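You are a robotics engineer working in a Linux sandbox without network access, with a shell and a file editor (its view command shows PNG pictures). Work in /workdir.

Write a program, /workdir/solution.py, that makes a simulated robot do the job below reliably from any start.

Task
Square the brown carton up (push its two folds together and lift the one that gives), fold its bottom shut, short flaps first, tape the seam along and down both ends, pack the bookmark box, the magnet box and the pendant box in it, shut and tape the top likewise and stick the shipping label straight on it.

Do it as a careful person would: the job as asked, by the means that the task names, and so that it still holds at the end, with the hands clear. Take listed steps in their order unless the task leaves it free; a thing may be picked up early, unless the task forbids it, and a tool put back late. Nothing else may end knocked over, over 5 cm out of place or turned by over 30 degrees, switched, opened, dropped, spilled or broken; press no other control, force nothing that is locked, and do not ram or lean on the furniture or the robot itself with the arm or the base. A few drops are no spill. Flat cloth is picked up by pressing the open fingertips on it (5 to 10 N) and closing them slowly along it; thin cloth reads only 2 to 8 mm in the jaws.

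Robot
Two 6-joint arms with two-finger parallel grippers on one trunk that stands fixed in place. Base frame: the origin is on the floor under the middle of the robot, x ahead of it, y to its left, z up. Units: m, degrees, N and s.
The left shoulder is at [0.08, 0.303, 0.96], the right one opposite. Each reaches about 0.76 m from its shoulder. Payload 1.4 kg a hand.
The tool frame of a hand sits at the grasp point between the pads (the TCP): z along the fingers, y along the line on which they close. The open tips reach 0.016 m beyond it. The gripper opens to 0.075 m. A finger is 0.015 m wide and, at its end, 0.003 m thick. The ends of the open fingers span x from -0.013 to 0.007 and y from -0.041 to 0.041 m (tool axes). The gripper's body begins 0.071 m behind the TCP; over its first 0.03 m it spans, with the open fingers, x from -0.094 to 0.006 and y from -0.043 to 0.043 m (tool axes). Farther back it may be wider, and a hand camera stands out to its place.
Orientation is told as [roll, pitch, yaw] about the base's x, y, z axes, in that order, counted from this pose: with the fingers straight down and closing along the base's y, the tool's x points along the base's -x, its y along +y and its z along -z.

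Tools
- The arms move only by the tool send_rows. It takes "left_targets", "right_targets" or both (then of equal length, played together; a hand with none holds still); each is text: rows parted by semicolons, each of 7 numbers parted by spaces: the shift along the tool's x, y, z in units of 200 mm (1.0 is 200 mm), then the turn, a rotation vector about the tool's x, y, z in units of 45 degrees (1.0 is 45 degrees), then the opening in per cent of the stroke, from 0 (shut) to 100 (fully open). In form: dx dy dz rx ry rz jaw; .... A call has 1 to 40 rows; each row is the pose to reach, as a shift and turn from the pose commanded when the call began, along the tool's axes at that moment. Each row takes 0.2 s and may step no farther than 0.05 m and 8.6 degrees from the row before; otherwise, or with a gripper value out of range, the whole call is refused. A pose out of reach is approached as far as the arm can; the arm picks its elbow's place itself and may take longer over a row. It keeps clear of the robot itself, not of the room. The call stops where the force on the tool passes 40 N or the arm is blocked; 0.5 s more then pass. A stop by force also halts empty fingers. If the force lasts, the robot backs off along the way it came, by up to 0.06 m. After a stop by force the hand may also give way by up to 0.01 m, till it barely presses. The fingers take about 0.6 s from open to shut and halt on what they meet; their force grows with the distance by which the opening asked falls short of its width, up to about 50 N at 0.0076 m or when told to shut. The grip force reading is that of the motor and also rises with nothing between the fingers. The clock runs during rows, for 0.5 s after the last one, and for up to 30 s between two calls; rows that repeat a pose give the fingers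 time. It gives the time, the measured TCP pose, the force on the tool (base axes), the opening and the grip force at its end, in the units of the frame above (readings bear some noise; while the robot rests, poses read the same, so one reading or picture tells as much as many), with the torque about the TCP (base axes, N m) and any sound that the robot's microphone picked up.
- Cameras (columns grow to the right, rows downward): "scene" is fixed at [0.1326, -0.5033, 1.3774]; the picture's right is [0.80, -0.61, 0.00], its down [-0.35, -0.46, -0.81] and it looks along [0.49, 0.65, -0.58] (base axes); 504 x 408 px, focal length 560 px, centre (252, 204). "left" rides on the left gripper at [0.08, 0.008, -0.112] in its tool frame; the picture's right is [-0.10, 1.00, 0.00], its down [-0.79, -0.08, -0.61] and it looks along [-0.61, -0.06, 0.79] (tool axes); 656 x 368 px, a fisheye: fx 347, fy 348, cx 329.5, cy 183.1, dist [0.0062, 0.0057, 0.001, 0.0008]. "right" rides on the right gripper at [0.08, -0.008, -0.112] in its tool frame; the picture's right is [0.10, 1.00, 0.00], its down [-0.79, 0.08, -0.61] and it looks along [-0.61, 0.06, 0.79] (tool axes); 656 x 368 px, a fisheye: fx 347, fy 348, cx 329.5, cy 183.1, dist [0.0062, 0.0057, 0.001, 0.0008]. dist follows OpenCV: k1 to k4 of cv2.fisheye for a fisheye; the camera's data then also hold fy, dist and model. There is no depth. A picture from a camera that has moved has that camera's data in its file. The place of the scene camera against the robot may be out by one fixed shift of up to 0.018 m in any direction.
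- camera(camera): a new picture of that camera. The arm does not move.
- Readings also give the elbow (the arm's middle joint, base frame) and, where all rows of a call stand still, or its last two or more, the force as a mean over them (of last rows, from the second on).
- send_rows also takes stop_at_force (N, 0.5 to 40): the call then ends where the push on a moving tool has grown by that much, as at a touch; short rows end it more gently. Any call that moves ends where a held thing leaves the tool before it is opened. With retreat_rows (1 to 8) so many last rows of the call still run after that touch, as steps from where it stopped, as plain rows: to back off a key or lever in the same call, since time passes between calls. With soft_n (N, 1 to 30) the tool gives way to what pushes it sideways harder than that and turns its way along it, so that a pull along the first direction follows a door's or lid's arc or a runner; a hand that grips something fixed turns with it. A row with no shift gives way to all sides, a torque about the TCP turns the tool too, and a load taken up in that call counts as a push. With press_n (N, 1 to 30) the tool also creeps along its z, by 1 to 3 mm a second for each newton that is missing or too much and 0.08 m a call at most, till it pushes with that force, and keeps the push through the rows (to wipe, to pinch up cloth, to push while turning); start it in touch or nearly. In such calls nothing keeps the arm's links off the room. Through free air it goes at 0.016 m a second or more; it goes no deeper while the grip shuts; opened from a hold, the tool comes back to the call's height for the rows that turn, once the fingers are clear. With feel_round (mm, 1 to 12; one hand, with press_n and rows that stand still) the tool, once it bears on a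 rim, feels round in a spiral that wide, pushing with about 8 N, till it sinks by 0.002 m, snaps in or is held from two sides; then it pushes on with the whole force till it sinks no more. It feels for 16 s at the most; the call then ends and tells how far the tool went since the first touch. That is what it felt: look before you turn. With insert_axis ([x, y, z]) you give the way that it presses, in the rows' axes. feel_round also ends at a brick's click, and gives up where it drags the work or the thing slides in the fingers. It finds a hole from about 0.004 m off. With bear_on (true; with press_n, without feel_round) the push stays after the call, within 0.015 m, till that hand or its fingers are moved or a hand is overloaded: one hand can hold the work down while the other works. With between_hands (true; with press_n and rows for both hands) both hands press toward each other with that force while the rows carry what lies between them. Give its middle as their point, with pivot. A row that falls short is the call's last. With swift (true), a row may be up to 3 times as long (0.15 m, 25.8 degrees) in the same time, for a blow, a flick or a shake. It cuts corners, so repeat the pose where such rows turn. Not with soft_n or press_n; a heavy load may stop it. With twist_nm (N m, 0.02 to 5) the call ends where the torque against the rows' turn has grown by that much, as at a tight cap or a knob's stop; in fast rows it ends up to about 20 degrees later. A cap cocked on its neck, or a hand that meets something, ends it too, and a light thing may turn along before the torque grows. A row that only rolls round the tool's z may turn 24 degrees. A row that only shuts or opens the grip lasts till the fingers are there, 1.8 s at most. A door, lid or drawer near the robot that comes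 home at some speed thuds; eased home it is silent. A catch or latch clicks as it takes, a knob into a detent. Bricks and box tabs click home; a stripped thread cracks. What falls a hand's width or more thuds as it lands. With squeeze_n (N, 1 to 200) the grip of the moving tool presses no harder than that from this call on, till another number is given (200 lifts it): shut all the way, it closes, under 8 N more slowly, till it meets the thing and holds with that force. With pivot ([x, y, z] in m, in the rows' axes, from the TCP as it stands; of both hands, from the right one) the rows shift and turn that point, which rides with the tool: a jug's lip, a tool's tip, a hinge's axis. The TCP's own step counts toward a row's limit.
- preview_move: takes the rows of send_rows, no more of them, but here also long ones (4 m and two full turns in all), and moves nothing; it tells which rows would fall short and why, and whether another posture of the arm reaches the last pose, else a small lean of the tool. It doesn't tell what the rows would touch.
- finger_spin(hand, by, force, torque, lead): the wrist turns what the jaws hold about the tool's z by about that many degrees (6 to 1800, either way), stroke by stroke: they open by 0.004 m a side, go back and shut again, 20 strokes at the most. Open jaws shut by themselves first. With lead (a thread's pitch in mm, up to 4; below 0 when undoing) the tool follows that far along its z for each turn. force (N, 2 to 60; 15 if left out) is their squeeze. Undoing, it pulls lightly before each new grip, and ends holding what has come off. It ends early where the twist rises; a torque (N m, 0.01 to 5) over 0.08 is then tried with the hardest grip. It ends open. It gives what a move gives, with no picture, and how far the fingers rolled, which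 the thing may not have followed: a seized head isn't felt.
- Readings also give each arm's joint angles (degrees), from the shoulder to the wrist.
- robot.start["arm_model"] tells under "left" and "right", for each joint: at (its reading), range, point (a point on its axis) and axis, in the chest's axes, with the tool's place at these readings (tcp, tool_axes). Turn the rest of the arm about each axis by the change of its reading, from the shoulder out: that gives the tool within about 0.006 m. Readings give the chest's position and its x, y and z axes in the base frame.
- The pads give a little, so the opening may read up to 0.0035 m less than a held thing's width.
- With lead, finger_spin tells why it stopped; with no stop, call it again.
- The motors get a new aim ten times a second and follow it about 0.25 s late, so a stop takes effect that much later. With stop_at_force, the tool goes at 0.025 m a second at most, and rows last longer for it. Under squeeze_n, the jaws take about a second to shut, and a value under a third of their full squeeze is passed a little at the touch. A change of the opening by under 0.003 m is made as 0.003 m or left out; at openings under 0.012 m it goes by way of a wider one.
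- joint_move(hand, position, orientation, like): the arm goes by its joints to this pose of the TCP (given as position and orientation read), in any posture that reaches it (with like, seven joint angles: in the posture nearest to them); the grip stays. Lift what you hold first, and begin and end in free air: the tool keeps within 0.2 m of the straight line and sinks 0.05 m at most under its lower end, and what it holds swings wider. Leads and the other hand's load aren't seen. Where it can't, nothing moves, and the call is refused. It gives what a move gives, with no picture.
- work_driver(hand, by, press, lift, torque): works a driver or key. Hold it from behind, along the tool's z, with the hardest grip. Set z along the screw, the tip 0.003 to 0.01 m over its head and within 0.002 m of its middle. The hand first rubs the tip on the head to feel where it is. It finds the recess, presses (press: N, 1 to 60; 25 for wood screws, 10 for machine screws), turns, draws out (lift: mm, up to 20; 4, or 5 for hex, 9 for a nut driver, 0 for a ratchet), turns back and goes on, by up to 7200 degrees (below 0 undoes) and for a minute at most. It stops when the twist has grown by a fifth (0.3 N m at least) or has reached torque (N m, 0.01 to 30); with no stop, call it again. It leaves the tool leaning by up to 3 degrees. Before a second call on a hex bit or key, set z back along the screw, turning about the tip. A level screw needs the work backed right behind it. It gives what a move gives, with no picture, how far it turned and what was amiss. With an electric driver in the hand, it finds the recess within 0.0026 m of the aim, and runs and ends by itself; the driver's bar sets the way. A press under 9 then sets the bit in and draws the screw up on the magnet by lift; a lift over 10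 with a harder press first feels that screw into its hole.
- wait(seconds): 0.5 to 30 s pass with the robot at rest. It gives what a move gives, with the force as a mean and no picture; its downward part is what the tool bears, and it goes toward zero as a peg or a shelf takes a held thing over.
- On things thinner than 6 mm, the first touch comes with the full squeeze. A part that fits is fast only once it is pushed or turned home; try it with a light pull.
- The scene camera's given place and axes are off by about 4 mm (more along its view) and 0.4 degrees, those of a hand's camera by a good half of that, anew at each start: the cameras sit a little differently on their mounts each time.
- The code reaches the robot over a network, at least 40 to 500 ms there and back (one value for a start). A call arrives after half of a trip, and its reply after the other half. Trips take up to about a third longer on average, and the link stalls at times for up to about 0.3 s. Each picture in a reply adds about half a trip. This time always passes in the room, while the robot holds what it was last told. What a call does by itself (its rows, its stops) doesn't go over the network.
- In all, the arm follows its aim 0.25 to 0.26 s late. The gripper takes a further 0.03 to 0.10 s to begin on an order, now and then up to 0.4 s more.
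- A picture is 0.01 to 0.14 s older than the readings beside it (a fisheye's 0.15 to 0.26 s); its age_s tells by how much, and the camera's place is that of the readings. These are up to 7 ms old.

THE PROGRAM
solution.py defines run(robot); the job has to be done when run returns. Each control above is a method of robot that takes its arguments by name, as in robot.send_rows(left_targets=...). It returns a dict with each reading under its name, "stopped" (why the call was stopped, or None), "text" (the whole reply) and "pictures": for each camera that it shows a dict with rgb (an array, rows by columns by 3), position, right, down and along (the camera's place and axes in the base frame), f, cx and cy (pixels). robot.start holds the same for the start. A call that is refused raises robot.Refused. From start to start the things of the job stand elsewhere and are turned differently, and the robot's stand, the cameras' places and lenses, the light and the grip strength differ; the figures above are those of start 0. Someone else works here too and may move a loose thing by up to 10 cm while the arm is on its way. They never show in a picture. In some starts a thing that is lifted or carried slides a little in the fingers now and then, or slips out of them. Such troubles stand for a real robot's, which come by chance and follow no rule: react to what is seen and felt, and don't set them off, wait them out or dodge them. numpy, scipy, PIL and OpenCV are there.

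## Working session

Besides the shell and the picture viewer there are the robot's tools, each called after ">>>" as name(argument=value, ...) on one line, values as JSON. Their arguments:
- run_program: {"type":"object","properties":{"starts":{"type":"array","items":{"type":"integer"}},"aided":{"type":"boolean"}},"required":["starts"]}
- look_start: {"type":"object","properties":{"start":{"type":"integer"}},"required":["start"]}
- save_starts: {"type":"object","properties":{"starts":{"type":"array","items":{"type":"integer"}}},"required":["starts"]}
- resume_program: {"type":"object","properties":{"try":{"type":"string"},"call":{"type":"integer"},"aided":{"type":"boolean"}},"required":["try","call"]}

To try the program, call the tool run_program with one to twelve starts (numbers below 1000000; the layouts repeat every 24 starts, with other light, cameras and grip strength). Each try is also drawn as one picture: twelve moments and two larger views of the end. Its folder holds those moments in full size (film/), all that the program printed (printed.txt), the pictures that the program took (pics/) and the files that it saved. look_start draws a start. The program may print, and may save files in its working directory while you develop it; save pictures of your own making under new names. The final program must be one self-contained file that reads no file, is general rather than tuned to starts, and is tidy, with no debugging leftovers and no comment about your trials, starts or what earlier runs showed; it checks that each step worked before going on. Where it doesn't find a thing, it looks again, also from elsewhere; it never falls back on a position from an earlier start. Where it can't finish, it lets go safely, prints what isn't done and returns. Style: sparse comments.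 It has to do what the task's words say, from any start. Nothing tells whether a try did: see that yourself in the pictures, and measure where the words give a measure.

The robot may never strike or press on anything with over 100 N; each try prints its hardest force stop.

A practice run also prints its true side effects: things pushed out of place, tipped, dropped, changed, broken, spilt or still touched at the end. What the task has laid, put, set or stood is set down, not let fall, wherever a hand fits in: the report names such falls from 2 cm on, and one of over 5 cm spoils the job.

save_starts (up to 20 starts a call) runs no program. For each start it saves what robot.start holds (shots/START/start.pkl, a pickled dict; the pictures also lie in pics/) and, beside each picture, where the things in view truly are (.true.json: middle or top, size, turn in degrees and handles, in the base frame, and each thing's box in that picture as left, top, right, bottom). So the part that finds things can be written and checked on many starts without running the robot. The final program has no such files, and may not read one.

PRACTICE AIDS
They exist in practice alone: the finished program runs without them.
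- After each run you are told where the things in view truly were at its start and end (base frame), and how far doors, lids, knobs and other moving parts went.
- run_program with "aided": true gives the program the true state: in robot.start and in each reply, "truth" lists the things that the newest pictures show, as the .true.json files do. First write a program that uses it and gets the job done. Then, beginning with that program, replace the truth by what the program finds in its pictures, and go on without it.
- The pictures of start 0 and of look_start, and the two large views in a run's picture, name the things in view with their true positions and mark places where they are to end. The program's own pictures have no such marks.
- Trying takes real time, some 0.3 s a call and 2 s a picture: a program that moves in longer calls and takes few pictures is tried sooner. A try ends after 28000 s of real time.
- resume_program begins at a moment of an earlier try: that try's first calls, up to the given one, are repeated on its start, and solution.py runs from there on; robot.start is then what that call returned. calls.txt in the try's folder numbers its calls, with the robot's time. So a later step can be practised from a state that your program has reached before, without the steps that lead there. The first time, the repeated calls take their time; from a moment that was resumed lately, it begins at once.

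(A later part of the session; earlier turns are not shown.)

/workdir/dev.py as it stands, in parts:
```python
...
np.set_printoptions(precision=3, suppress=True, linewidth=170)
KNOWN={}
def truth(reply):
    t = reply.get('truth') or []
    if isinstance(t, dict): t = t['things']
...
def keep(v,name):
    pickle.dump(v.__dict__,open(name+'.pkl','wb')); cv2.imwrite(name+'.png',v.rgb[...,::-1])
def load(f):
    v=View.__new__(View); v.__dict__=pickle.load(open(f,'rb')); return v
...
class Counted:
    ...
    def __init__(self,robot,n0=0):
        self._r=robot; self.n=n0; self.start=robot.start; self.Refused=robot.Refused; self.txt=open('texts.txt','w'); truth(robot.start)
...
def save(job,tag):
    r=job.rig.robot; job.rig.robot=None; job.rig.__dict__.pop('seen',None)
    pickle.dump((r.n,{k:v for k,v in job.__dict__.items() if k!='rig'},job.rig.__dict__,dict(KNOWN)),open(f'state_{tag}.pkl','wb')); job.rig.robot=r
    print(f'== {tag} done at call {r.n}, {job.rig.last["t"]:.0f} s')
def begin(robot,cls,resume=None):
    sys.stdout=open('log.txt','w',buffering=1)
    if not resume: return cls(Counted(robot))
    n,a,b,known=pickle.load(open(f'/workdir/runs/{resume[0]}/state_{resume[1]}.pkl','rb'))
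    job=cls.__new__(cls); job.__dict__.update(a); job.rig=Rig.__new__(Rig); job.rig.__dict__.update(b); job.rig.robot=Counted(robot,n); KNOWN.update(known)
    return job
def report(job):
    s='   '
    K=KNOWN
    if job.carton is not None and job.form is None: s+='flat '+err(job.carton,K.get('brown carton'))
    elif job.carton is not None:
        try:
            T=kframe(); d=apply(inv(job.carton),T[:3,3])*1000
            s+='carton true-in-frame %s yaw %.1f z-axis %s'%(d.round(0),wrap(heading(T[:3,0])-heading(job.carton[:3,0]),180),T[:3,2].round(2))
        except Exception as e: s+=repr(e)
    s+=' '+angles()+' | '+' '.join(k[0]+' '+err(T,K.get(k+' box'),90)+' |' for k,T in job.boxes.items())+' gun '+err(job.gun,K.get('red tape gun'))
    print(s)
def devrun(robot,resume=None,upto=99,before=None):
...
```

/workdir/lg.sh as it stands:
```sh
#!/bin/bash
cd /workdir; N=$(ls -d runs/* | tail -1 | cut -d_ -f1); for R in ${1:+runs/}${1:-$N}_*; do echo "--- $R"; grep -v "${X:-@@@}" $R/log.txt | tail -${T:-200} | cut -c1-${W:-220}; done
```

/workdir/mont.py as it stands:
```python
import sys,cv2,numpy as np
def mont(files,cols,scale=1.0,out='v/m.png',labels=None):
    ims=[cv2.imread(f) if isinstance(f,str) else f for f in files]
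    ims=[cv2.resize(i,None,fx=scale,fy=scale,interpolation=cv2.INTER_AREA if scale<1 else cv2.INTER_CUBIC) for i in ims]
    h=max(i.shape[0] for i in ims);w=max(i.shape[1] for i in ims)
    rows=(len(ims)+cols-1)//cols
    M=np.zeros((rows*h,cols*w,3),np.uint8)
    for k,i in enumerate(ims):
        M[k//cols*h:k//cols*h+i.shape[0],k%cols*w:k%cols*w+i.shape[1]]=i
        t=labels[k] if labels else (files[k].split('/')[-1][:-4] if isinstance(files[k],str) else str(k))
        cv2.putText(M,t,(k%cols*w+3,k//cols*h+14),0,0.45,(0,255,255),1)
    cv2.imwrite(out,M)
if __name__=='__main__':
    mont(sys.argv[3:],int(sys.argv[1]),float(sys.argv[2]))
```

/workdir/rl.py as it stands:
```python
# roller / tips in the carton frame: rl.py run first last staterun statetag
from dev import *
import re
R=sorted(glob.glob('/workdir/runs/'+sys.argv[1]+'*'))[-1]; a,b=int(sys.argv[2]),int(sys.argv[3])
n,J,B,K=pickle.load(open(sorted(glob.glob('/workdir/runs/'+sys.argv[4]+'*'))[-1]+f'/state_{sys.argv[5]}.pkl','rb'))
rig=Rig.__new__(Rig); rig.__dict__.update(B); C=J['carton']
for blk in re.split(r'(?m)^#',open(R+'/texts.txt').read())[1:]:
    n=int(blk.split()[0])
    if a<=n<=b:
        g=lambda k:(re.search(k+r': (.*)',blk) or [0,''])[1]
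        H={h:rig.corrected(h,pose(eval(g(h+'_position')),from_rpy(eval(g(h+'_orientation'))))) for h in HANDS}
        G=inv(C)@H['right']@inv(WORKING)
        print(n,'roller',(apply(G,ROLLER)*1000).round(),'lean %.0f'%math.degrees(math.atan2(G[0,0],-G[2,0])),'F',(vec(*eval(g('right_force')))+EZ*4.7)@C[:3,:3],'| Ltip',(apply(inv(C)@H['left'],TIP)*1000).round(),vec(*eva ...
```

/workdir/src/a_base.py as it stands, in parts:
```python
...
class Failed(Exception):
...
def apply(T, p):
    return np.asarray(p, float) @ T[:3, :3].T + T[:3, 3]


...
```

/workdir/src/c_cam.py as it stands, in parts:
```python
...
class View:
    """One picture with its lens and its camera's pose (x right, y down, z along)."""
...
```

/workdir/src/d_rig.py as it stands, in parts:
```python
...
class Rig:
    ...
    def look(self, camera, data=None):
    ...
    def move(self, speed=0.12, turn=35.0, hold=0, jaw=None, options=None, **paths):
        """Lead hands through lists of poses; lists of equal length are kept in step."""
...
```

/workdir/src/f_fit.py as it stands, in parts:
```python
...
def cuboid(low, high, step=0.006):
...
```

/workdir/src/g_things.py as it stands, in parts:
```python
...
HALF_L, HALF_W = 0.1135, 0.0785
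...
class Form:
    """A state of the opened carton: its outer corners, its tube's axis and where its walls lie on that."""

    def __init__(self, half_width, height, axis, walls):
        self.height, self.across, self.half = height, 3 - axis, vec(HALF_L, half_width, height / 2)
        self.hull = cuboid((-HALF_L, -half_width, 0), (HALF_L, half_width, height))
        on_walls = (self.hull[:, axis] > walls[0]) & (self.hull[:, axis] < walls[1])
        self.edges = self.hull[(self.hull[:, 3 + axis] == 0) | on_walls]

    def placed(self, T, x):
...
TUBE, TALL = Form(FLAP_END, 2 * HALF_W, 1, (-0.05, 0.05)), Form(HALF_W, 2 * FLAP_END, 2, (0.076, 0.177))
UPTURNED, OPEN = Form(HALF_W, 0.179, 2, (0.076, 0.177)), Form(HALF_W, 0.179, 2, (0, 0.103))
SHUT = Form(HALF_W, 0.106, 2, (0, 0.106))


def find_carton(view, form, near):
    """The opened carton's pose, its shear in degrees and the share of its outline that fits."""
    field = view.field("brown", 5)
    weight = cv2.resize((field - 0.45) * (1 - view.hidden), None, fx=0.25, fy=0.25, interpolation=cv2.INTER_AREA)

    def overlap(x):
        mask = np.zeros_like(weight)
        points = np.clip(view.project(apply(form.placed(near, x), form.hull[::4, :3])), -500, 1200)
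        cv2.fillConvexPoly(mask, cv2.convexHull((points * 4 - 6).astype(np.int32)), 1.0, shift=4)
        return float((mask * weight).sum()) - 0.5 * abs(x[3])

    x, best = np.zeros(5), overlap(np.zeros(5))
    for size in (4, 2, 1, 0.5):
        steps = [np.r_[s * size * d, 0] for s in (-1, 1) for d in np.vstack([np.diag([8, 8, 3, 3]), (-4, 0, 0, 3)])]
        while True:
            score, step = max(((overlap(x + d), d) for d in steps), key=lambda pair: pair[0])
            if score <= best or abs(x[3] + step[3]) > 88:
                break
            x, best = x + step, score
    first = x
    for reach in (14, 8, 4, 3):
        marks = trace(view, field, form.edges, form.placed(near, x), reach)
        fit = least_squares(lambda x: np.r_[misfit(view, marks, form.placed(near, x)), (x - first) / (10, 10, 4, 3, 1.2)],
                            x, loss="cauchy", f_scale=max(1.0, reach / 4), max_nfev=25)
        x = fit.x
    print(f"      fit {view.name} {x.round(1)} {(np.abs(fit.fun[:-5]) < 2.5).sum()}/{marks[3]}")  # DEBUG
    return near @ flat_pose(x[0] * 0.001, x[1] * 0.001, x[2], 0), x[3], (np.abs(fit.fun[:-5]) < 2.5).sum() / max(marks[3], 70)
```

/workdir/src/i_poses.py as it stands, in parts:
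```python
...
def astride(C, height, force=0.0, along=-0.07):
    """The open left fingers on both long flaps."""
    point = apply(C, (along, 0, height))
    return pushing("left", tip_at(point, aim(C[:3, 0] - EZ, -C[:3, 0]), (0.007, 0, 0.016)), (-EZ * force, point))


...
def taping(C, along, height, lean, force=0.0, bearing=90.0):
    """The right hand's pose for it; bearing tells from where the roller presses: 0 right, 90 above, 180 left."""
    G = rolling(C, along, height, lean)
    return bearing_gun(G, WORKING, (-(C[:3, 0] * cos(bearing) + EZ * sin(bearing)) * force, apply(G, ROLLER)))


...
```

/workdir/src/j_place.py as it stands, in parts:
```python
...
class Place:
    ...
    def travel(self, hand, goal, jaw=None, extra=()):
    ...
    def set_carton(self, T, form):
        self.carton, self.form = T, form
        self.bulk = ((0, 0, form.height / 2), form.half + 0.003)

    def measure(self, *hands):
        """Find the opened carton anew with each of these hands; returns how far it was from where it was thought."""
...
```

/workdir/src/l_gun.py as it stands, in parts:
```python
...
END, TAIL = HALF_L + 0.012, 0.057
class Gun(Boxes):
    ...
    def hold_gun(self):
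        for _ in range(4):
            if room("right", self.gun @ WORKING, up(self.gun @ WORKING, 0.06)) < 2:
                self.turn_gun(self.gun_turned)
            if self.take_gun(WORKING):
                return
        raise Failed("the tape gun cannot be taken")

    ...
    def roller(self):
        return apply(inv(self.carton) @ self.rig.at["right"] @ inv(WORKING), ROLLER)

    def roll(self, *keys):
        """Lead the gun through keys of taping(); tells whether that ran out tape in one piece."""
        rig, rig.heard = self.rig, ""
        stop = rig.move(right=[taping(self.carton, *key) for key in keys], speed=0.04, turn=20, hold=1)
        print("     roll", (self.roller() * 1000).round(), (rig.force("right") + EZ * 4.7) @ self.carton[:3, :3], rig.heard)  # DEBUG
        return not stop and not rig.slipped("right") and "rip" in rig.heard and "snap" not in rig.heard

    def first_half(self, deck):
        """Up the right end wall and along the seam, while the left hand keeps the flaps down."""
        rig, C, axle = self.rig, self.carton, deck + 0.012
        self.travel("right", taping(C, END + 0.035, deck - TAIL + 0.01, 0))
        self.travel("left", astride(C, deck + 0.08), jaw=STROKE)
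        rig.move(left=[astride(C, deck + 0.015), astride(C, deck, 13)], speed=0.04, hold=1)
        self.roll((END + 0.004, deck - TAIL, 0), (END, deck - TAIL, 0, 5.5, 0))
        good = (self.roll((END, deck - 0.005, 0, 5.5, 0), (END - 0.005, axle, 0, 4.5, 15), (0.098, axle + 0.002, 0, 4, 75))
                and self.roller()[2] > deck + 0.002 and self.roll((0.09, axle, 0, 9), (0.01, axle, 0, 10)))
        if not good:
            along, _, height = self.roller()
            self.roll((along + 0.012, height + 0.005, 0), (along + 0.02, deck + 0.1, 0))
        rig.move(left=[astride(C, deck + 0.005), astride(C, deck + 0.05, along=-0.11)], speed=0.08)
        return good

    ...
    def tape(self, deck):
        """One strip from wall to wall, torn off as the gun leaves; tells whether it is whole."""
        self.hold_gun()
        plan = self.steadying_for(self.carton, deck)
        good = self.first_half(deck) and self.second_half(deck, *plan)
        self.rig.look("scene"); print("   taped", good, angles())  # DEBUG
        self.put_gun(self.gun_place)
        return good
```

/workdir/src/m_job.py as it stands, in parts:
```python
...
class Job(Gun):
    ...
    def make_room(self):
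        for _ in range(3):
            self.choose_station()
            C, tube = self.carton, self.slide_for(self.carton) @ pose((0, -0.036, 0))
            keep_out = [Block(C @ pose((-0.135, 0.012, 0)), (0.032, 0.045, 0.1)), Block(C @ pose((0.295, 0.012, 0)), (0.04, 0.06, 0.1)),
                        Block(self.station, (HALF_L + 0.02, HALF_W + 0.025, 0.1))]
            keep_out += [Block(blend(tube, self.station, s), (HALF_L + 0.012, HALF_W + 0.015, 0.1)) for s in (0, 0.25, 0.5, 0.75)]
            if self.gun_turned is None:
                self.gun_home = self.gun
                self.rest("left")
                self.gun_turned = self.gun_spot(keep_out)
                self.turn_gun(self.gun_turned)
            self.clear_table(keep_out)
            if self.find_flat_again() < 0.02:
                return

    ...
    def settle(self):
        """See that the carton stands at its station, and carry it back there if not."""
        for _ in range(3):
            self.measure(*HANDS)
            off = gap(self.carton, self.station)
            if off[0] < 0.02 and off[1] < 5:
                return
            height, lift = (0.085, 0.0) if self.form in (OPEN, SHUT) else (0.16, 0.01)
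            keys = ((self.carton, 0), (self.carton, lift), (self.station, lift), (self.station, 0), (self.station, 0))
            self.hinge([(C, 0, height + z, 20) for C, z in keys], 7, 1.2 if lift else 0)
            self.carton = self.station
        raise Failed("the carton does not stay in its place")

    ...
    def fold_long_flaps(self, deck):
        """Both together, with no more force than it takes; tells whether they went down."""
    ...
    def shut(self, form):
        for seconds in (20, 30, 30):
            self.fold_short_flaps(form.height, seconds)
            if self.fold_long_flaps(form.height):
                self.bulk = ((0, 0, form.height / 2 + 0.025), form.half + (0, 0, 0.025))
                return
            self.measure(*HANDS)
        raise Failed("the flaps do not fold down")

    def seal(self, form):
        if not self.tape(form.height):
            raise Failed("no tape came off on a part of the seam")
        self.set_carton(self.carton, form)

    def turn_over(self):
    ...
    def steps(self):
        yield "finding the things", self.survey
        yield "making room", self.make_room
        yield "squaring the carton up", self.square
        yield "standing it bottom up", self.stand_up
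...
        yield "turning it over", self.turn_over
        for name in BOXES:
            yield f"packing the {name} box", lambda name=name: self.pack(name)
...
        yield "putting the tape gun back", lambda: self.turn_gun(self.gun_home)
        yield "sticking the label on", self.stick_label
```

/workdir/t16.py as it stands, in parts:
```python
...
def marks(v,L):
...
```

```bash
cd /workdir && X="goal " ./lg.sh
```

```text
--- runs/056_start1
-- 4 shutting and taping its bottom
[#183 352s] short | l p=[ 0.412 -0.054  0.886] e=[  5. -27.  15.] F=[-0.8 -7.1 17.7] o=0.0 | r p=[ 0.404 -0.206  0.883] e=[ 5. 18.  9.] F=[ 0.4  7.4 20. ] o=0.0
       lb=136 lW=91 rb=143
   steadying (0.0364, 80) [ -0.026  -0.034 -38.95   63.196 -30.001]
     roll [121.   1. 125.] [ 3.728 -0.655  0.6  ] 
   !#226 {'heard': 'rip, rip'}
     roll [114.  -4. 186.] [ 4.175 -1.838  2.   ] rip, rip
     roll [ 82. -46. 143.] [ 6.796 -2.336  1.1  ] rip
   !#231 {'heard': 'snap'}
     roll [-99.  -1. 164.] [ 3.291 -2.273  3.8  ] snap
     roll [-131.    1.  264.] [-2.856  1.389  1.6  ] 
   taped False kb=49 fb=53 lb=88 lW=91 rb=88
Traceback (most recent call last):
  File "/workdir/dev.py", line 91, in devrun
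  File "/workdir/src/m_job.py", line 311, in <lambda>
  File "/workdir/src/m_job.py", line 234, in seal
dev.Failed: no tape came off on a part of the seam
[#238 471s] END | l p=[0.406 0.238 1.152] e=[-0. -1. -1.] F=[ 0.7 -0.5  1.7] o=0.0 | r p=[ 0.422 -0.557  0.844] e=[ 0.  1. -2.] F=[ 0.4 -0.1 -1.1] o=49.8
   carton true-in-frame [-240. -102.  126.] yaw -56.6 z-axis [ 0.52 -0.86  0.  ] kb=49 fb=53 lb=88 lW=91 rb=88 | b -7 7 1.3 | m -27 -71 -28.8 | p 3 11 -7.0 | gun -1 3 0.4
```

```bash
cd /workdir; grep "goal " runs/056_start1/log.txt | tail -3; python3 rl.py 056 222 229 055 3; ls runs/056_start1/film; python3 - <<'EOF'
s=open('src/m_job.py').read()
s=s.replace("""        yield "shutting and taping its bottom", lambda: self.seal(UPTURNED)
""","""        yield "shutting its bottom", lambda: self.shut(UPTURNED)
        yield "taping its bottom", lambda: self.seal(UPTURNED)
""")
s=s.replace("""        yield "shutting and taping its top", lambda: (self.settle(), self.seal(SHUT))
""","""        yield "shutting its top", lambda: (self.settle(), self.shut(SHUT))
        yield "taping its top", lambda: self.seal(SHUT)
""")
s=s.replace("""        self.shut(form)
        if not self.tape""","""        if not self.tape""")
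open('src/m_job.py','w').write(s)
EOF
cat > solution.py <<'EOF'
import sys; sys.path.insert(0,'/workdir')
from dev import *
def run(robot):
    job=devrun(robot,('055_start1','3'),4)
    rig,C,deck=job.rig,job.carton,0.179; axle=deck+0.012; n=[0]
    def pic():
        for c in ('scene','left','right'):
            keep(rig.look(c),f'a{n[0]}'); n[0]+=1
        report(job); g=KNOWN['red tape gun']; print('      gun true in C',apply(inv(C),g['centre']).round(4),'fk',apply(inv(C)@rig.at['right']@inv(WORKING),(0,0,0.029)).round(4),g.get('tilt'))
    job.hold_gun()
    job.travel("right", taping(C, END + 0.035, deck - TAIL + 0.01, 0))
    job.travel("left", astride(C, deck + 0.08), jaw=STROKE)
    rig.move(left=[astride(C, deck + 0.015), astride(C, deck, 13)], speed=0.04, hold=1)
    job.roll((END + 0.004, deck - TAIL, 0), (END, deck - TAIL, 0, 5.5, 0)); pic()
    job.roll((END, deck - 0.005, 0, 5.5, 0), (END - 0.005, axle, 0, 4.5, 15), (0.098, axle + 0.002, 0, 4, 75)); pic()
    job.roll((0.098, axle + 0.012, 0, 2, 75)); pic()
EOF
```

```text
     goal 69 F 7.6 [np.float64(68.0), np.float64(66.0)] kb=60 fb=70 ft=2 lb=89 lW=89 rb=88
     goal 77 F 7.6 [np.float64(75.0), np.float64(77.0)] kb=74 fb=77 ft=3 lb=89 lW=89 rb=89
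     goal 86 F 7.2 [np.float64(87.0), np.float64(86.0)] kb=84 fb=87 ft=3 lb=90 lW=88 rb=90
222 roller [161.   1. 135.] lean 0 F [ 0.934 -0.864  1.   ] | Ltip [ -1. -62. 275.] [ 1.56   1.062 -0.7  ] 
223 roller [161.   1. 134.] lean 0 F [ 0.57  -1.779  0.1  ] | Ltip [-63.  -0. 267.] [-0.851 -3.836 -0.4  ] 
224 roller [161.   1. 134.] lean 0 F [ 0.262 -1.591  1.9  ] | Ltip [-61.   3. 184.] [-0.611  0.276 12.6  ] 
225 roller [121.   1. 125.] lean -1 F [ 3.728 -0.655  0.6  ] | Ltip [-61.   3. 184.] [-0.788 -0.331 12.8  ] 
226 roller [114.  -4. 186.] lean 3 F [ 4.175 -1.838  2.   ] | Ltip [-61.   3. 184.] [-1.479 -0.558 12.3  ] rip, rip
227 roller [ 82. -46. 143.] lean 14 F [ 6.796 -2.336  1.1  ] | Ltip [-60.   8. 185.] [ 1.348  1.354 14.2  ] rip
228 roller [ 45. -38. 147.] lean 8 F [ 1.554 -1.34   0.4  ] | Ltip [-102.    0.  232.] [-0.772 -0.731 -2.1  ] 
229 roller [ 44. -38. 147.] lean 8 F [ 1.761 -1.532  0.2  ] | Ltip [-364.  -22.  404.] [0.621 2.026 2.9  ] 
00_207s.png
01_245s.png
02_279s.png
03_319s.png
04_353s.png
05_368s.png
06_371s.png
07_374s.png
08_377s.png
09_402s.png
10_448s.png
11_471s.png
```

>>> resume_program(try="055_start1", call=178, aided=true)

```text
start 1: the program ran to its end; ended at 429 s after 59 calls; force stops 0; side effects: order back bottom is still touched; order front bottom is still touched; order gun is still touched; picture: runs/057_start1/film.png
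truly, at the start (base frame, m): brown carton middle [0.359, -0.075, 0.742], turned -83.0 degrees; bookmark box middle [0.398, 0.344, 0.751], turned 74.0 degrees; brown carton inside top [0.315, -0.081, 0.818], turned -83.0 degrees; magnet box middle [0.403, 0.149, 0.755], turned -177.0 degrees; pendant box middle [0.579, -0.071, 0.757], turned 59.0 degrees; shipping label middle [0.54, 0.128, 0.815], turned -110.0 degrees; brown carton left bottom flap middle [0.27, -0.051, 0.748], turned to 0.0 degrees (shut 90.0, open 0.0); brown carton left wall middle [0.354, -0.04, 0.748], turned to 2.0 degrees (shut 90.0, open 0.0); brown carton front bottom flap middle [0.271, -0.087, 0.742], turned to 0.0 degrees (shut 90.0, open 0.0); brown carton back wall middle [0.378, -0.224, 0.751], turned to 178.0 degrees (shut 90.0, open 0.0); brown carton back bottom flap middle [0.29, -0.235, 0.751], turned to 0.0 degrees (shut 90.0, open 0.0); brown carton left top flap middle [0.439, -0.03, 0.748], turned to 0.0 degrees (shut 90.0, open 0.0); brown carton front top flap middle [0.447, -0.064, 0.742], turned to 0.0 degrees (shut 90.0, open 0.0); brown carton right bottom flap middle [0.298, -0.27, 0.744], turned to -0.0 degrees (shut 90.0, open 0.0); brown carton right wall middle [0.383, -0.259, 0.744], turned to 2.0 degrees (shut 90.0, open 0.0); brown carton back top flap middle [0.466, -0.212, 0.751], turned to 0.0 degrees (shut 90.0, open 0.0)
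truly, at the end (base frame, m): brown carton middle [0.35, -0.126, 0.866], turned -94.0 degrees; bookmark box middle [0.398, 0.344, 0.751], turned 74.0 degrees; brown carton inside top [0.426, -0.132, 0.911], turned -94.0 degrees; magnet box middle [0.403, 0.149, 0.755], turned -177.0 degrees; pendant box middle [0.582, -0.261, 0.757], turned 7.0 degrees; shipping label middle [0.54, 0.128, 0.815], turned -110.0 degrees; brown carton left bottom flap middle [0.432, -0.057, 0.913], turned to 90.0 degrees (shut 90.0, open 0.0); red tape gun middle [0.42, -0.28, 1.08], turned -14.0 degrees; brown carton back bottom flap middle [0.465, -0.132, 0.917], turned to 90.1 degrees (shut 90.0, open 0.0); brown carton front bottom flap middle [0.388, -0.129, 0.917], turned to 90.3 degrees (shut 90.0, open 0.0); brown carton left wall middle [0.434, -0.019, 0.866], turned to 90.7 degrees (shut 90.0, open 0.0); brown carton back wall middle [0.503, -0.135, 0.866], turned to 89.3 degrees (shut 90.0, open 0.0); brown carton right bottom flap middle [0.421, -0.204, 0.913], turned to 90.0 degrees (shut 90.0, open 0.0); brown carton left top flap middle [0.434, -0.019, 0.782], turned to -0.0 degrees (shut 90.0, open 0.0); brown carton back top flap middle [0.502, -0.135, 0.778], turned to 1.2 degrees (shut 90.0, open 0.0); brown carton front top flap middle [0.35, -0.127, 0.778], turned to 0.3 degrees (shut 90.0, open 0.0)
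truly, parts that move: brown carton left bottom flap turns from 90 (shut) to 0 (open) degrees: 0 at the start, 0 to 135.8 on the way, 90 at the end; brown carton left wall turns from 90 (shut) to 0 (open) degrees: 2 at the start, 2 to 91.5 on the way, 90.7 at the end; brown carton front bottom flap turns from 90 (shut) to 0 (open) degrees: 0 at the start, -0.7 to 90.3 on the way, 90.3 at the end; brown carton back wall turns from 90 (shut) to 0 (open) degrees: 178 at the start, 88.5 to 178 on the way, 89.3 at the end; brown carton back bottom flap turns from 90 (shut) to 0 (open) degrees: 0 at the start, 0 to 90.1 on the way, 90.1 at the end; brown carton left top flap turns from 90 (shut) to 0 (open) degrees: 0 at the start, 0 to 0 on the way, -0 at the end; brown carton front top flap turns from 90 (shut) to 0 (open) degrees: 0 at the start, -0.3 to 1.8 on the way, 0.3 at the end; brown carton right bottom flap turns from 90 (shut) to 0 (open) degrees: -0 at the start, -0 to 142.1 on the way, 90 at the end
```

```bash
cd /workdir && X="goal [1-6]" ./lg.sh; python3 mont.py 3 0.8 $(ls runs/057*/a[0-9]*.png | sort -V)
```

```text
--- runs/057_start1
-- 4 shutting its bottom
[#183 352s] short | l p=[ 0.412 -0.054  0.887] e=[  5. -27.  15.] F=[-0.8 -6.6 17.4] o=0.0 | r p=[ 0.405 -0.206  0.883] e=[ 5. 19. 10.] F=[ 0.3  9.4 19.6] o=0.0
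       lb=136 lW=91 rb=142
     goal 70 F 7.2 [np.float64(69.0), np.float64(67.0)] kb=63 fb=70 lb=89 lW=89 rb=88
     goal 78 F 7.2 [np.float64(74.0), np.float64(81.0)] kb=79 fb=76 lb=89 lW=89 rb=89
     goal 88 F 6.7 [np.float64(86.0), np.float64(90.0)] kb=89 fb=86 lb=90 lW=89 rb=90
   carton true-in-frame [  7.  -1. 126.] yaw -1.9 z-axis [ 1.   -0.07  0.  ] kb=52 kt=2 fb=50 lb=87 lW=89 rb=88 | b -9 9 0.3 | m -3 8 0.2 | p 3 11 -7.0 | gun 4 3 0.9
   cpu 2
== 4 done at call 215, 390 s
     roll [118.   2. 126.] [ 3.413 -0.267  0.7  ] 
   carton true-in-frame [  2.  -1. 126.] yaw -1.6 z-axis [ 1.   -0.07  0.  ] kb=88 fb=90 lb=90 lW=91 rb=90 | b -9 9 0.3 | m -3 8 0.2 | p 3 11 -7.0 | gun NONE
      gun true in C [ 0.179 -0.     0.266] fk [0.172 0.001 0.267] 92
   !#230 {'heard': 'rip, rip'}
     roll [ 91.  -3. 191.] [0.596 0.123 2.5  ] rip, rip
   carton true-in-frame [  1.  -1. 126.] yaw -1.6 z-axis [ 1.   -0.07  0.  ] kb=90 fb=90 lb=90 lW=91 rb=90 | b -9 9 0.3 | m -3 8 0.2 | p 3 11 -7.0 | gun NONE
      gun true in C [ 0.149 -0.001  0.331] fk [ 0.144 -0.     0.331] 91
     roll [ 94.  -4. 200.] [-0.235  0.891  1.6  ] 
   carton true-in-frame [  1.  -1. 126.] yaw -1.6 z-axis [ 1.   -0.07  0.  ] kb=90 fb=90 lb=90 lW=91 rb=90 | b -9 9 0.3 | m -3 8 0.2 | p 3 11 -7.0 | gun NONE
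      gun true in C [ 0.151 -0.002  0.34 ] fk [ 0.146 -0.001  0.341] 90
```

View /workdir/v/m.png

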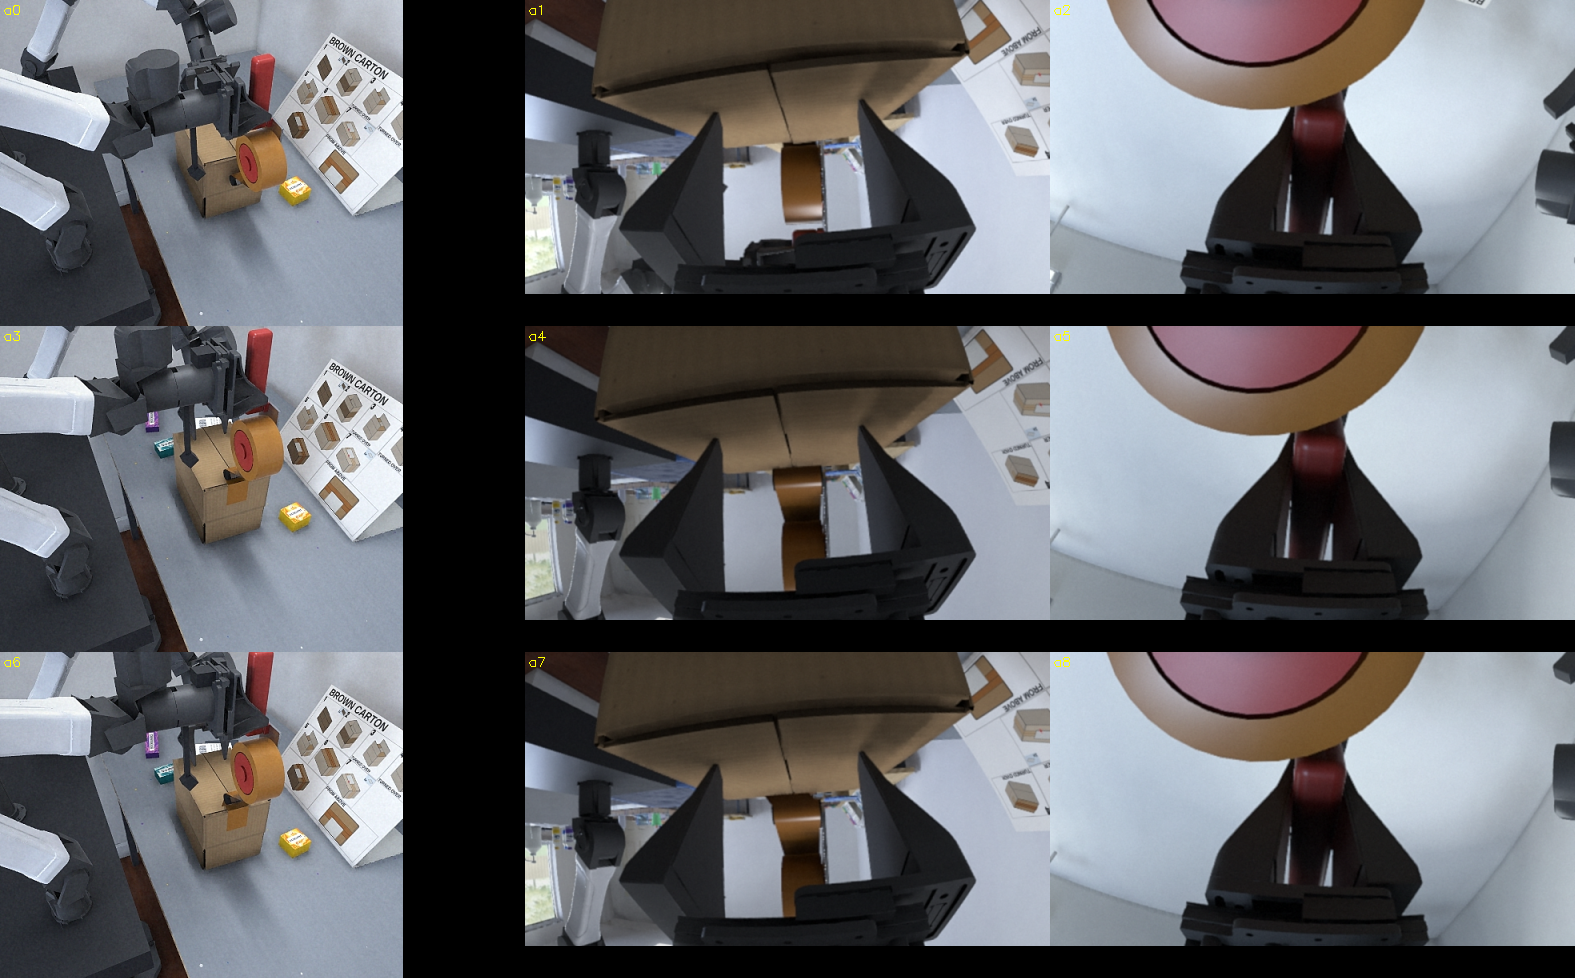

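```bash
cd /workdir && python3 - <<'EOF'
s=open('src/l_gun.py').read()
a=s.index('        self.travel("right", taping(C, END + 0.035'); b=s.index('        if not good:\n            along')
s=s[:a]+'''        self.travel("right", taping(C, END + 0.035, deck - TAIL + 0.01, 0))
        self.travel("left", astride(C, deck + 0.08), jaw=STROKE)
        rig.move(left=astride(C, deck + 0.02), speed=0.05)
        rig.move(left=[astride(C, deck + 0.005), astride(C, deck, 13)], speed=0.04, hold=1, jaw=0.044)
        self.roll((END + 0.004, deck - TAIL, 0), (END, deck - TAIL, 0, 6, 0))
        good = self.roll((END, deck - 0.005, 0, 6, 0), (END - 0.005, axle + 0.002, 0, 5, 15), (0.1, axle + 0.002, 0, 5, 70))
        if good and self.roller()[0] > 0.104:
            self.roll((0.106, axle + 0.016, 0), (0.098, axle + 0.012, 0), (0.098, axle, 0, 5))
        good = (good and self.roller()[0] < 0.105 and self.roll((0.09, axle, 0, 9), (0.01, axle, 0, 10))
                and abs(self.roller()[2] - axle) < 0.012)
'''+s[b:]
s=s.replace('''        self.hold_gun()
        plan =''','''        self.hold_gun()
        self.measure("left")
        plan =''')
open('src/l_gun.py','w').write(s)
s=open('src/g_things.py').read()
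s=s.replace('''    def __init__(self, half_width, height, axis, walls):
        self.height, self.across, self.half = height, 3 - axis, vec(HALF_L, half_width, height / 2)
        self.hull = cuboid((-HALF_L, -half_width, 0), (HALF_L, half_width, height))
        on_walls = (self.hull[:, axis] > walls[0]) & (self.hull[:, axis] < walls[1])
        self.edges = self.hull[(self.hull[:, 3 + axis] == 0) | on_walls]
''','''    def __init__(self, half_width, height, axis, walls, gable=0.0):
        self.height, self.across, self.half = height, 3 - axis, vec(HALF_L, half_width, (height + gable) / 2)
        edges = cuboid((-HALF_L, -half_width, 0), (HALF_L, half_width, height))
        on_walls = (edges[:, axis] > walls[0]) & (edges[:, axis] < walls[1])
        self.edges = edges[(edges[:, 3 + axis] == 0) & (edges[:, 2] < height - gable + 0.001) | on_walls]
        ridges = [(x, y, height + gable) for x in (-0.11, 0, 0.11) for y in (-0.016, 0.016)]
        self.hull = np.vstack([edges[::4, :3], ridges])
''')
s=s.replace('''SHUT = Form(HALF_W, 0.106, 2, (0, 0.106))
''','''SHUT = Form(HALF_W, 0.106, 2, (0, 0.106))
AJAR = {UPTURNED: Form(HALF_W, 0.179, 2, (0.076, 0.17), 0.046), SHUT: Form(HALF_W, 0.106, 2, (0, 0.097), 0.046)}
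''')
s=s.replace("form.hull[::4, :3])), -500","form.hull)), -500")
s=s.replace("/ max(marks[3], 70)","/ max(marks[3], 50)")
open('src/g_things.py','w').write(s)
s=open('src/j_place.py').read()
s=s.replace("self.bulk = ((0, 0, form.height / 2), form.half + 0.003)","self.bulk = ((0, 0, form.half[2]), form.half + 0.003)")
open('src/j_place.py','w').write(s)
s=open('src/m_job.py').read()
s=s.replace('''            if self.fold_long_flaps(form.height):
                self.bulk = ((0, 0, form.height / 2 + 0.025), form.half + (0, 0, 0.025))
                return
            self.measure(*HANDS)
''','''            down = self.fold_long_flaps(form.height)
            self.set_carton(self.carton, AJAR[form])
            if down:
                return
            self.bulk = ((0, 0, form.half[2] + 0.037), form.half + (0, 0, 0.037))
            self.measure(*HANDS)
''')
s=s.replace('''        if not self.tape(form.height):
            raise Failed("no tape came off on a part of the seam")
        self.set_carton(self.carton, form)
''','''        for _ in range(3):
            if self.tape(form.height):
                self.set_carton(self.carton, form)
                return
            self.set_carton(self.carton, AJAR[form])
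            self.settle()
        raise Failed("the tape does not stay on the seam")
''')
s=s.replace("(0.085, 0.0) if self.form in (OPEN, SHUT) else (0.16, 0.01)","(0.085, 0.0) if self.form in (OPEN, SHUT, AJAR[SHUT]) else (0.16, 0.01)")
open('src/m_job.py','w').write(s)
s=open('dev.py').read()
s=s.replace("""    r=job.rig.robot; job.rig.robot=None; job.rig.__dict__.pop('seen',None)
    pickle.dump((r.n,{k:v for k,v in job.__dict__.items() if k!='rig'},""","""    r=job.rig.robot; job.rig.robot=None; job.rig.__dict__.pop('seen',None)
    pickle.dump((r.n,{k:(FORMS.index(v) if k=='form' else v) for k,v in job.__dict__.items() if k!='rig'},""")
s=s.replace("KNOWN={}\n","KNOWN={}\nFORMS=[None,TUBE,TALL,UPTURNED,OPEN,SHUT,AJAR[UPTURNED],AJAR[SHUT]]\n")
s=s.replace("KNOWN.update(known)\n","KNOWN.update(known)\n    if isinstance(job.form,int): job.form=FORMS[job.form]\n")
open('dev.py','w').write(s)
EOF
cat > solution.py <<'EOF'
import sys; sys.path.insert(0,'/workdir')
from dev import *
def run(robot):
    devrun(robot,('057_start1','4'),99,lambda j:j.set_carton(j.carton,AJAR[UPTURNED]))
EOF
```

```text
(no output)
```

>>> resume_program(try="057_start1", call=215, aided=true)

```text
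start 1: the program ran to its end; ended at 749 s after 149 calls; force stops 0; side effects: none; picture: runs/058_start1/film.png
truly, at the start (base frame, m): brown carton middle [0.359, -0.075, 0.742], turned -83.0 degrees; bookmark box middle [0.398, 0.344, 0.751], turned 74.0 degrees; brown carton inside top [0.315, -0.081, 0.818], turned -83.0 degrees; magnet box middle [0.403, 0.149, 0.755], turned -177.0 degrees; pendant box middle [0.579, -0.071, 0.757], turned 59.0 degrees; shipping label middle [0.54, 0.128, 0.815], turned -110.0 degrees; brown carton left bottom flap middle [0.27, -0.051, 0.748], turned to 0.0 degrees (shut 90.0, open 0.0); brown carton left wall middle [0.354, -0.04, 0.748], turned to 2.0 degrees (shut 90.0, open 0.0); brown carton front bottom flap middle [0.271, -0.087, 0.742], turned to 0.0 degrees (shut 90.0, open 0.0); brown carton back wall middle [0.378, -0.224, 0.751], turned to 178.0 degrees (shut 90.0, open 0.0); brown carton back bottom flap middle [0.29, -0.235, 0.751], turned to 0.0 degrees (shut 90.0, open 0.0); brown carton left top flap middle [0.439, -0.03, 0.748], turned to 0.0 degrees (shut 90.0, open 0.0); brown carton front top flap middle [0.447, -0.064, 0.742], turned to 0.0 degrees (shut 90.0, open 0.0); brown carton right bottom flap middle [0.298, -0.27, 0.744], turned to -0.0 degrees (shut 90.0, open 0.0); brown carton right wall middle [0.383, -0.259, 0.744], turned to 2.0 degrees (shut 90.0, open 0.0); brown carton back top flap middle [0.466, -0.212, 0.751], turned to 0.0 degrees (shut 90.0, open 0.0)
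truly, at the end (base frame, m): brown carton middle [0.465, -0.139, 0.895], turned -93.0 degrees; bookmark box middle [0.284, 0.138, 0.751], turned 116.0 degrees; magnet box middle [0.403, 0.149, 0.755], turned -177.0 degrees; pendant box middle [0.582, -0.261, 0.757], turned 7.0 degrees; shipping label middle [0.54, 0.128, 0.815], turned -110.0 degrees; brown carton left top flap middle [0.385, -0.025, 0.818], turned to 1.4 degrees (shut 90.0, open 0.0); brown carton left wall middle [0.47, -0.028, 0.818], turned to 89.5 degrees (shut 90.0, open 0.0); label feeder middle [0.564, 0.119, 0.777], turned -110.0 degrees; brown carton front top flap middle [0.376, -0.135, 0.894], turned to 1.5 degrees (shut 90.0, open 0.0); brown carton back top flap middle [0.376, -0.136, 0.743], turned to 1.3 degrees (shut 90.0, open 0.0); brown carton back wall middle [0.464, -0.14, 0.742], turned to 90.5 degrees (shut 90.0, open 0.0); brown carton front bottom flap middle [0.515, -0.142, 0.857], turned to 90.2 degrees (shut 90.0, open 0.0); brown carton back bottom flap middle [0.515, -0.143, 0.78], turned to 90.0 degrees (shut 90.0, open 0.0); brown carton right top flap middle [0.374, -0.247, 0.819], turned to 0.0 degrees (shut 90.0, open 0.0); brown carton right wall middle [0.459, -0.252, 0.818], turned to 89.5 degrees (shut 90.0, open 0.0)
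truly, parts that move: brown carton left bottom flap turns from 90 (shut) to 0 (open) degrees: 0 at the start, 0 to 135.8 on the way, 89.9 at the end; brown carton left wall turns from 90 (shut) to 0 (open) degrees: 2 at the start, 2 to 91.5 on the way, 89.5 at the end; brown carton front bottom flap turns from 90 (shut) to 0 (open) degrees: 0 at the start, -0.7 to 90.3 on the way, 90.2 at the end; brown carton back wall turns from 90 (shut) to 0 (open) degrees: 178 at the start, 88.5 to 178 on the way, 90.5 at the end; brown carton back bottom flap turns from 90 (shut) to 0 (open) degrees: 0 at the start, 0 to 90.1 on the way, 90 at the end; brown carton left top flap turns from 90 (shut) to 0 (open) degrees: 0 at the start, -1.4 to 8.1 on the way, 1.4 at the end; brown carton front top flap turns from 90 (shut) to 0 (open) degrees: 0 at the start, -0.3 to 4.2 on the way, 1.5 at the end; brown carton right bottom flap turns from 90 (shut) to 0 (open) degrees: -0 at the start, -0 to 142.1 on the way, 89.9 at the end
```

```bash
cd /workdir && X="goal [1-6]\|heard" ./lg.sh
```

```text
--- runs/058_start1
-- 5 taping its bottom
      fit left [  4.1   0.7  -1.2   0.3 -13.6] 90/95
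   steadying (0.0364, 80) [ -0.024  -0.035 -37.313  62.685 -36.683]
     roll [119.   2. 127.] [ 4.462  0.766 -2.2  ] 
     roll [ 89.  -4. 191.] [ 0.794 -1.556  3.5  ] rip, rip
     roll [ 16.  -1. 189.] [ 2.467 -1.056 11.7  ] rip, rip
     roll [-87.   0. 191.] [ 3.107 -1.719  6.   ] rip, rip, riprip, rip
     roll [-121.   -3.  168.] [-5.414  0.079  1.6  ] rip, rip
     roll [-122.   -3.  126.] [ 0.723 -2.061  2.5  ] rip
     roll [-137.   -1.  127.] [ 1.327 -0.422  2.1  ] 
     roll [-130.    1.  264.] [-3.512  1.795  1.3  ] snap
   taped True kb=90 kt=2 fb=90 lb=90 lW=90 rb=90
   carton true-in-frame [  7.  -1. 126.] yaw -1.0 z-axis [ 1.   -0.08  0.  ] kb=90 kt=2 fb=90 lb=90 lW=90 rb=90 | b -9 9 0.3 | m -3 8 0.2 | p 3 11 -7.0 | gun 4 6 0.4
   cpu 6
== 5 done at call 250, 494 s
-- 6 turning it over
      fit left [ 2.8 -2.   0.4  0.9 -3.5] 86/101
      fit right [-3.4 -0.1 -0.9 -0.5 -3.2] 99/109
      fit left [-55.8 -84.1   1.1  25.4  -0.2] 30/55
      fit right [ 37.6 -31.7 -24.7 -21.9   4.9] 50/70
      fit left [  3.6   0.3 -11.8  -2.7  -0.7] 58/75
      fit right [-12.7  14.7   9.6   8.5 -30.4] 91/116
      fit left [ 4.6 -2.4 -7.2 -3.8 -5.7] 56/74
      fit right [-3.2  3.8  8.7  5.3 -6.6] 66/112
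   carton true-in-frame [ 6. 36. 78.] yaw -1.5 z-axis [-0.  0. -1.] kb=90 fb=90 lb=90 lW=90 rb=90 | b -9 9 0.3 | m -3 8 0.2 | p 3 11 -7.0 | gun 4 6 0.4
   cpu 9
== 6 done at call 293, 590 s
-- 7 packing the bookmark box
      fit right [-2.9  0.2  3.7  4.5 -5. ] 61/110
   !#319 {'stopped in row 8 (right hand)': "the force on the tool changed by as much as was asked; the commanded pose now lies on the row's line, as far along as the tool got", 'stopped': "stopped in row 8 (ri
      fit right [ -1.5  -4.1  -2.2   2.5 -14.7] 62/98
   !#340 {'stopped in row 8 (right hand)': "the force on the tool changed by as much as was asked; the commanded pose now lies on the row's line, as far along as the tool got", 'stopped': "stopped in row 8 (ri
      fit right [  0.3  -1.6   0.    2.  -14.8] 62/101
   !#358 {'stopped in row 8 (right hand)': "the force on the tool changed by as much as was asked; the commanded pose now lies on the row's line, as far along as the tool got", 'stopped': "stopped in row 8 (ri
Traceback (most recent call last):
  File "/workdir/dev.py", line 93, in devrun
  File "/workdir/src/m_job.py", line 320, in <lambda>
  File "/workdir/src/k_boxes.py", line 179, in pack
dev.Failed: the bookmark box does not go in
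[#363 749s] END | l p=[0.367 0.278 1.035] e=[-0.  0. -0.] F=[-0.8  0.1  0.2] o=0.9 | r p=[0.282 0.129 0.824] e=[-4.  0.  0.] F=[-0.3 -0.2 -1.3] o=69.5
   carton true-in-frame [10. 40. 78.] yaw -2.4 z-axis [-0.  0. -1.] kb=90 fb=90 lb=90 lW=90 rb=90 | m -3 8 0.2 | p 3 11 -7.0 | b -6 5 1.0 | gun 4 6 0.4
```

```bash
cd /workdir && ls runs/058_start1/pics | grep png | tr '\n' ' '; python3 - <<'EOF'
import glob,os
f=sorted(glob.glob('/workdir/runs/058_start1/pics/*.png'))
f=[x for x in f if 'scene' not in x][3:9]
os.system('python3 mont.py 3 0.8 '+' '.join(f))
EOF
```

```text
254_scene.png 257_right.png 264_left.png 287_scene.png 292_scene.png 295_left.png 298_right.png 308_left.png 311_right.png 321_left.png 324_right.png 334_left.png 337_right.png 338_scene.png 342_right.png 346_left.png 359_right.png 375_right.png 378_right.png 381_right.png 397_right.png 400_right.png 413_scene.png 
```

View /workdir/v/m.png

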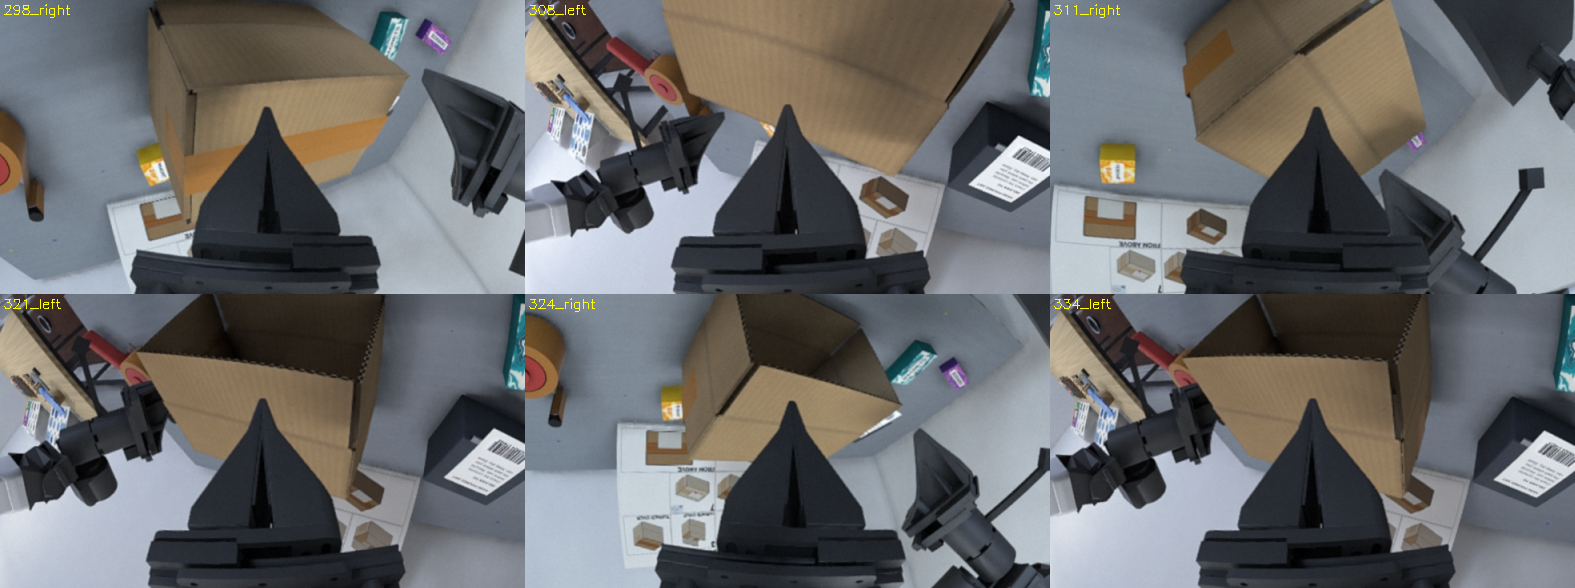

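```bash
cd /workdir && R=runs/058_start1/pics; python3 mont.py 3 0.9 $R/264_left.png $R/295_left.png $R/292_scene.png
```

```text
(no output)
```

View /workdir/v/m.png

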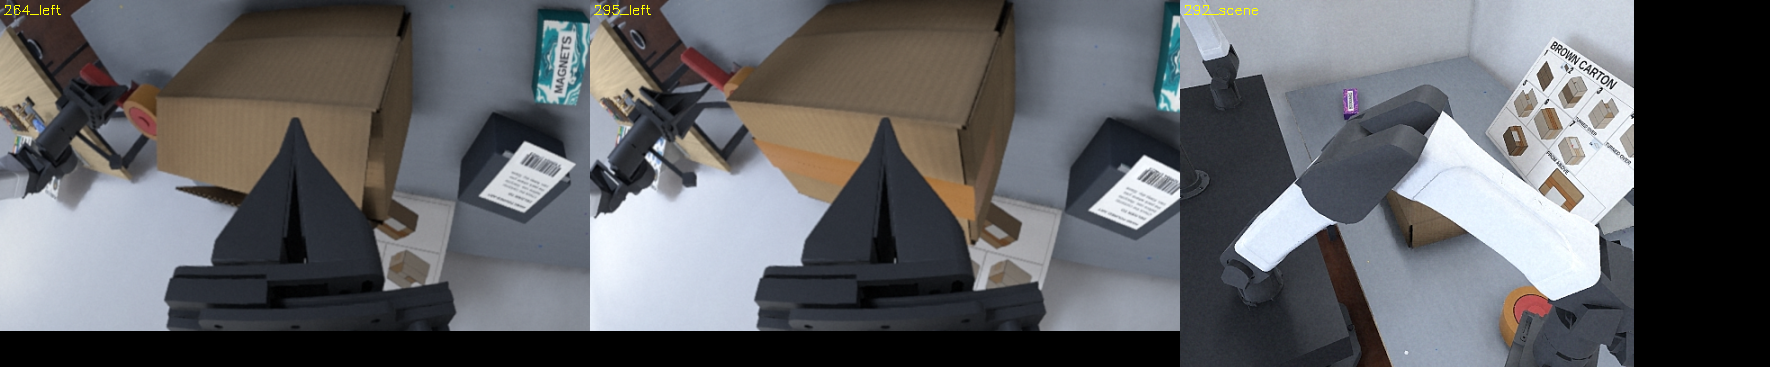

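```bash
cd /workdir && cat >> dev.py <<'EOF'
def picview(png,cast=None):
    d=json.load(open(png[:-4]+'.json')); d['rgb']=cv2.imread(png)[...,::-1]
    return View(d,cast)
EOF
python3 - <<'EOF'
from dev import *
R='runs/058_start1/pics/'
for f,pts in (('295_left',[(380,195),(400,160),(435,190),(440,130),(300,60)]),('298_right',[(430,180),(430,140),(215,170),(205,100),(330,80)]),('311_right',[(195,75),(220,130),(300,150)])):
    v=picview(R+f+'.png')
    print(f,[(int(v.hue[y,x]),round(float(v.saturation[y,x]),2),round(float(v.light[y,x]),1)) for x,y in pts])
EOF
```

```text
295_left [(-57, 0.4, 4.9), (-57, 0.37, 4.7), (-46, 0.38, 4.5), (-58, 0.35, 4.3), (-52, 0.31, 4.6)]
298_right [(-57, 0.73, 4.8), (-59, 0.4, 5.0), (-51, 0.5, 4.7), (-56, 0.32, 4.6), (-56, 0.36, 4.4)]
311_right [(-57, 0.71, 4.3), (-55, 0.33, 4.4), (-55, 0.39, 4.8)]
```

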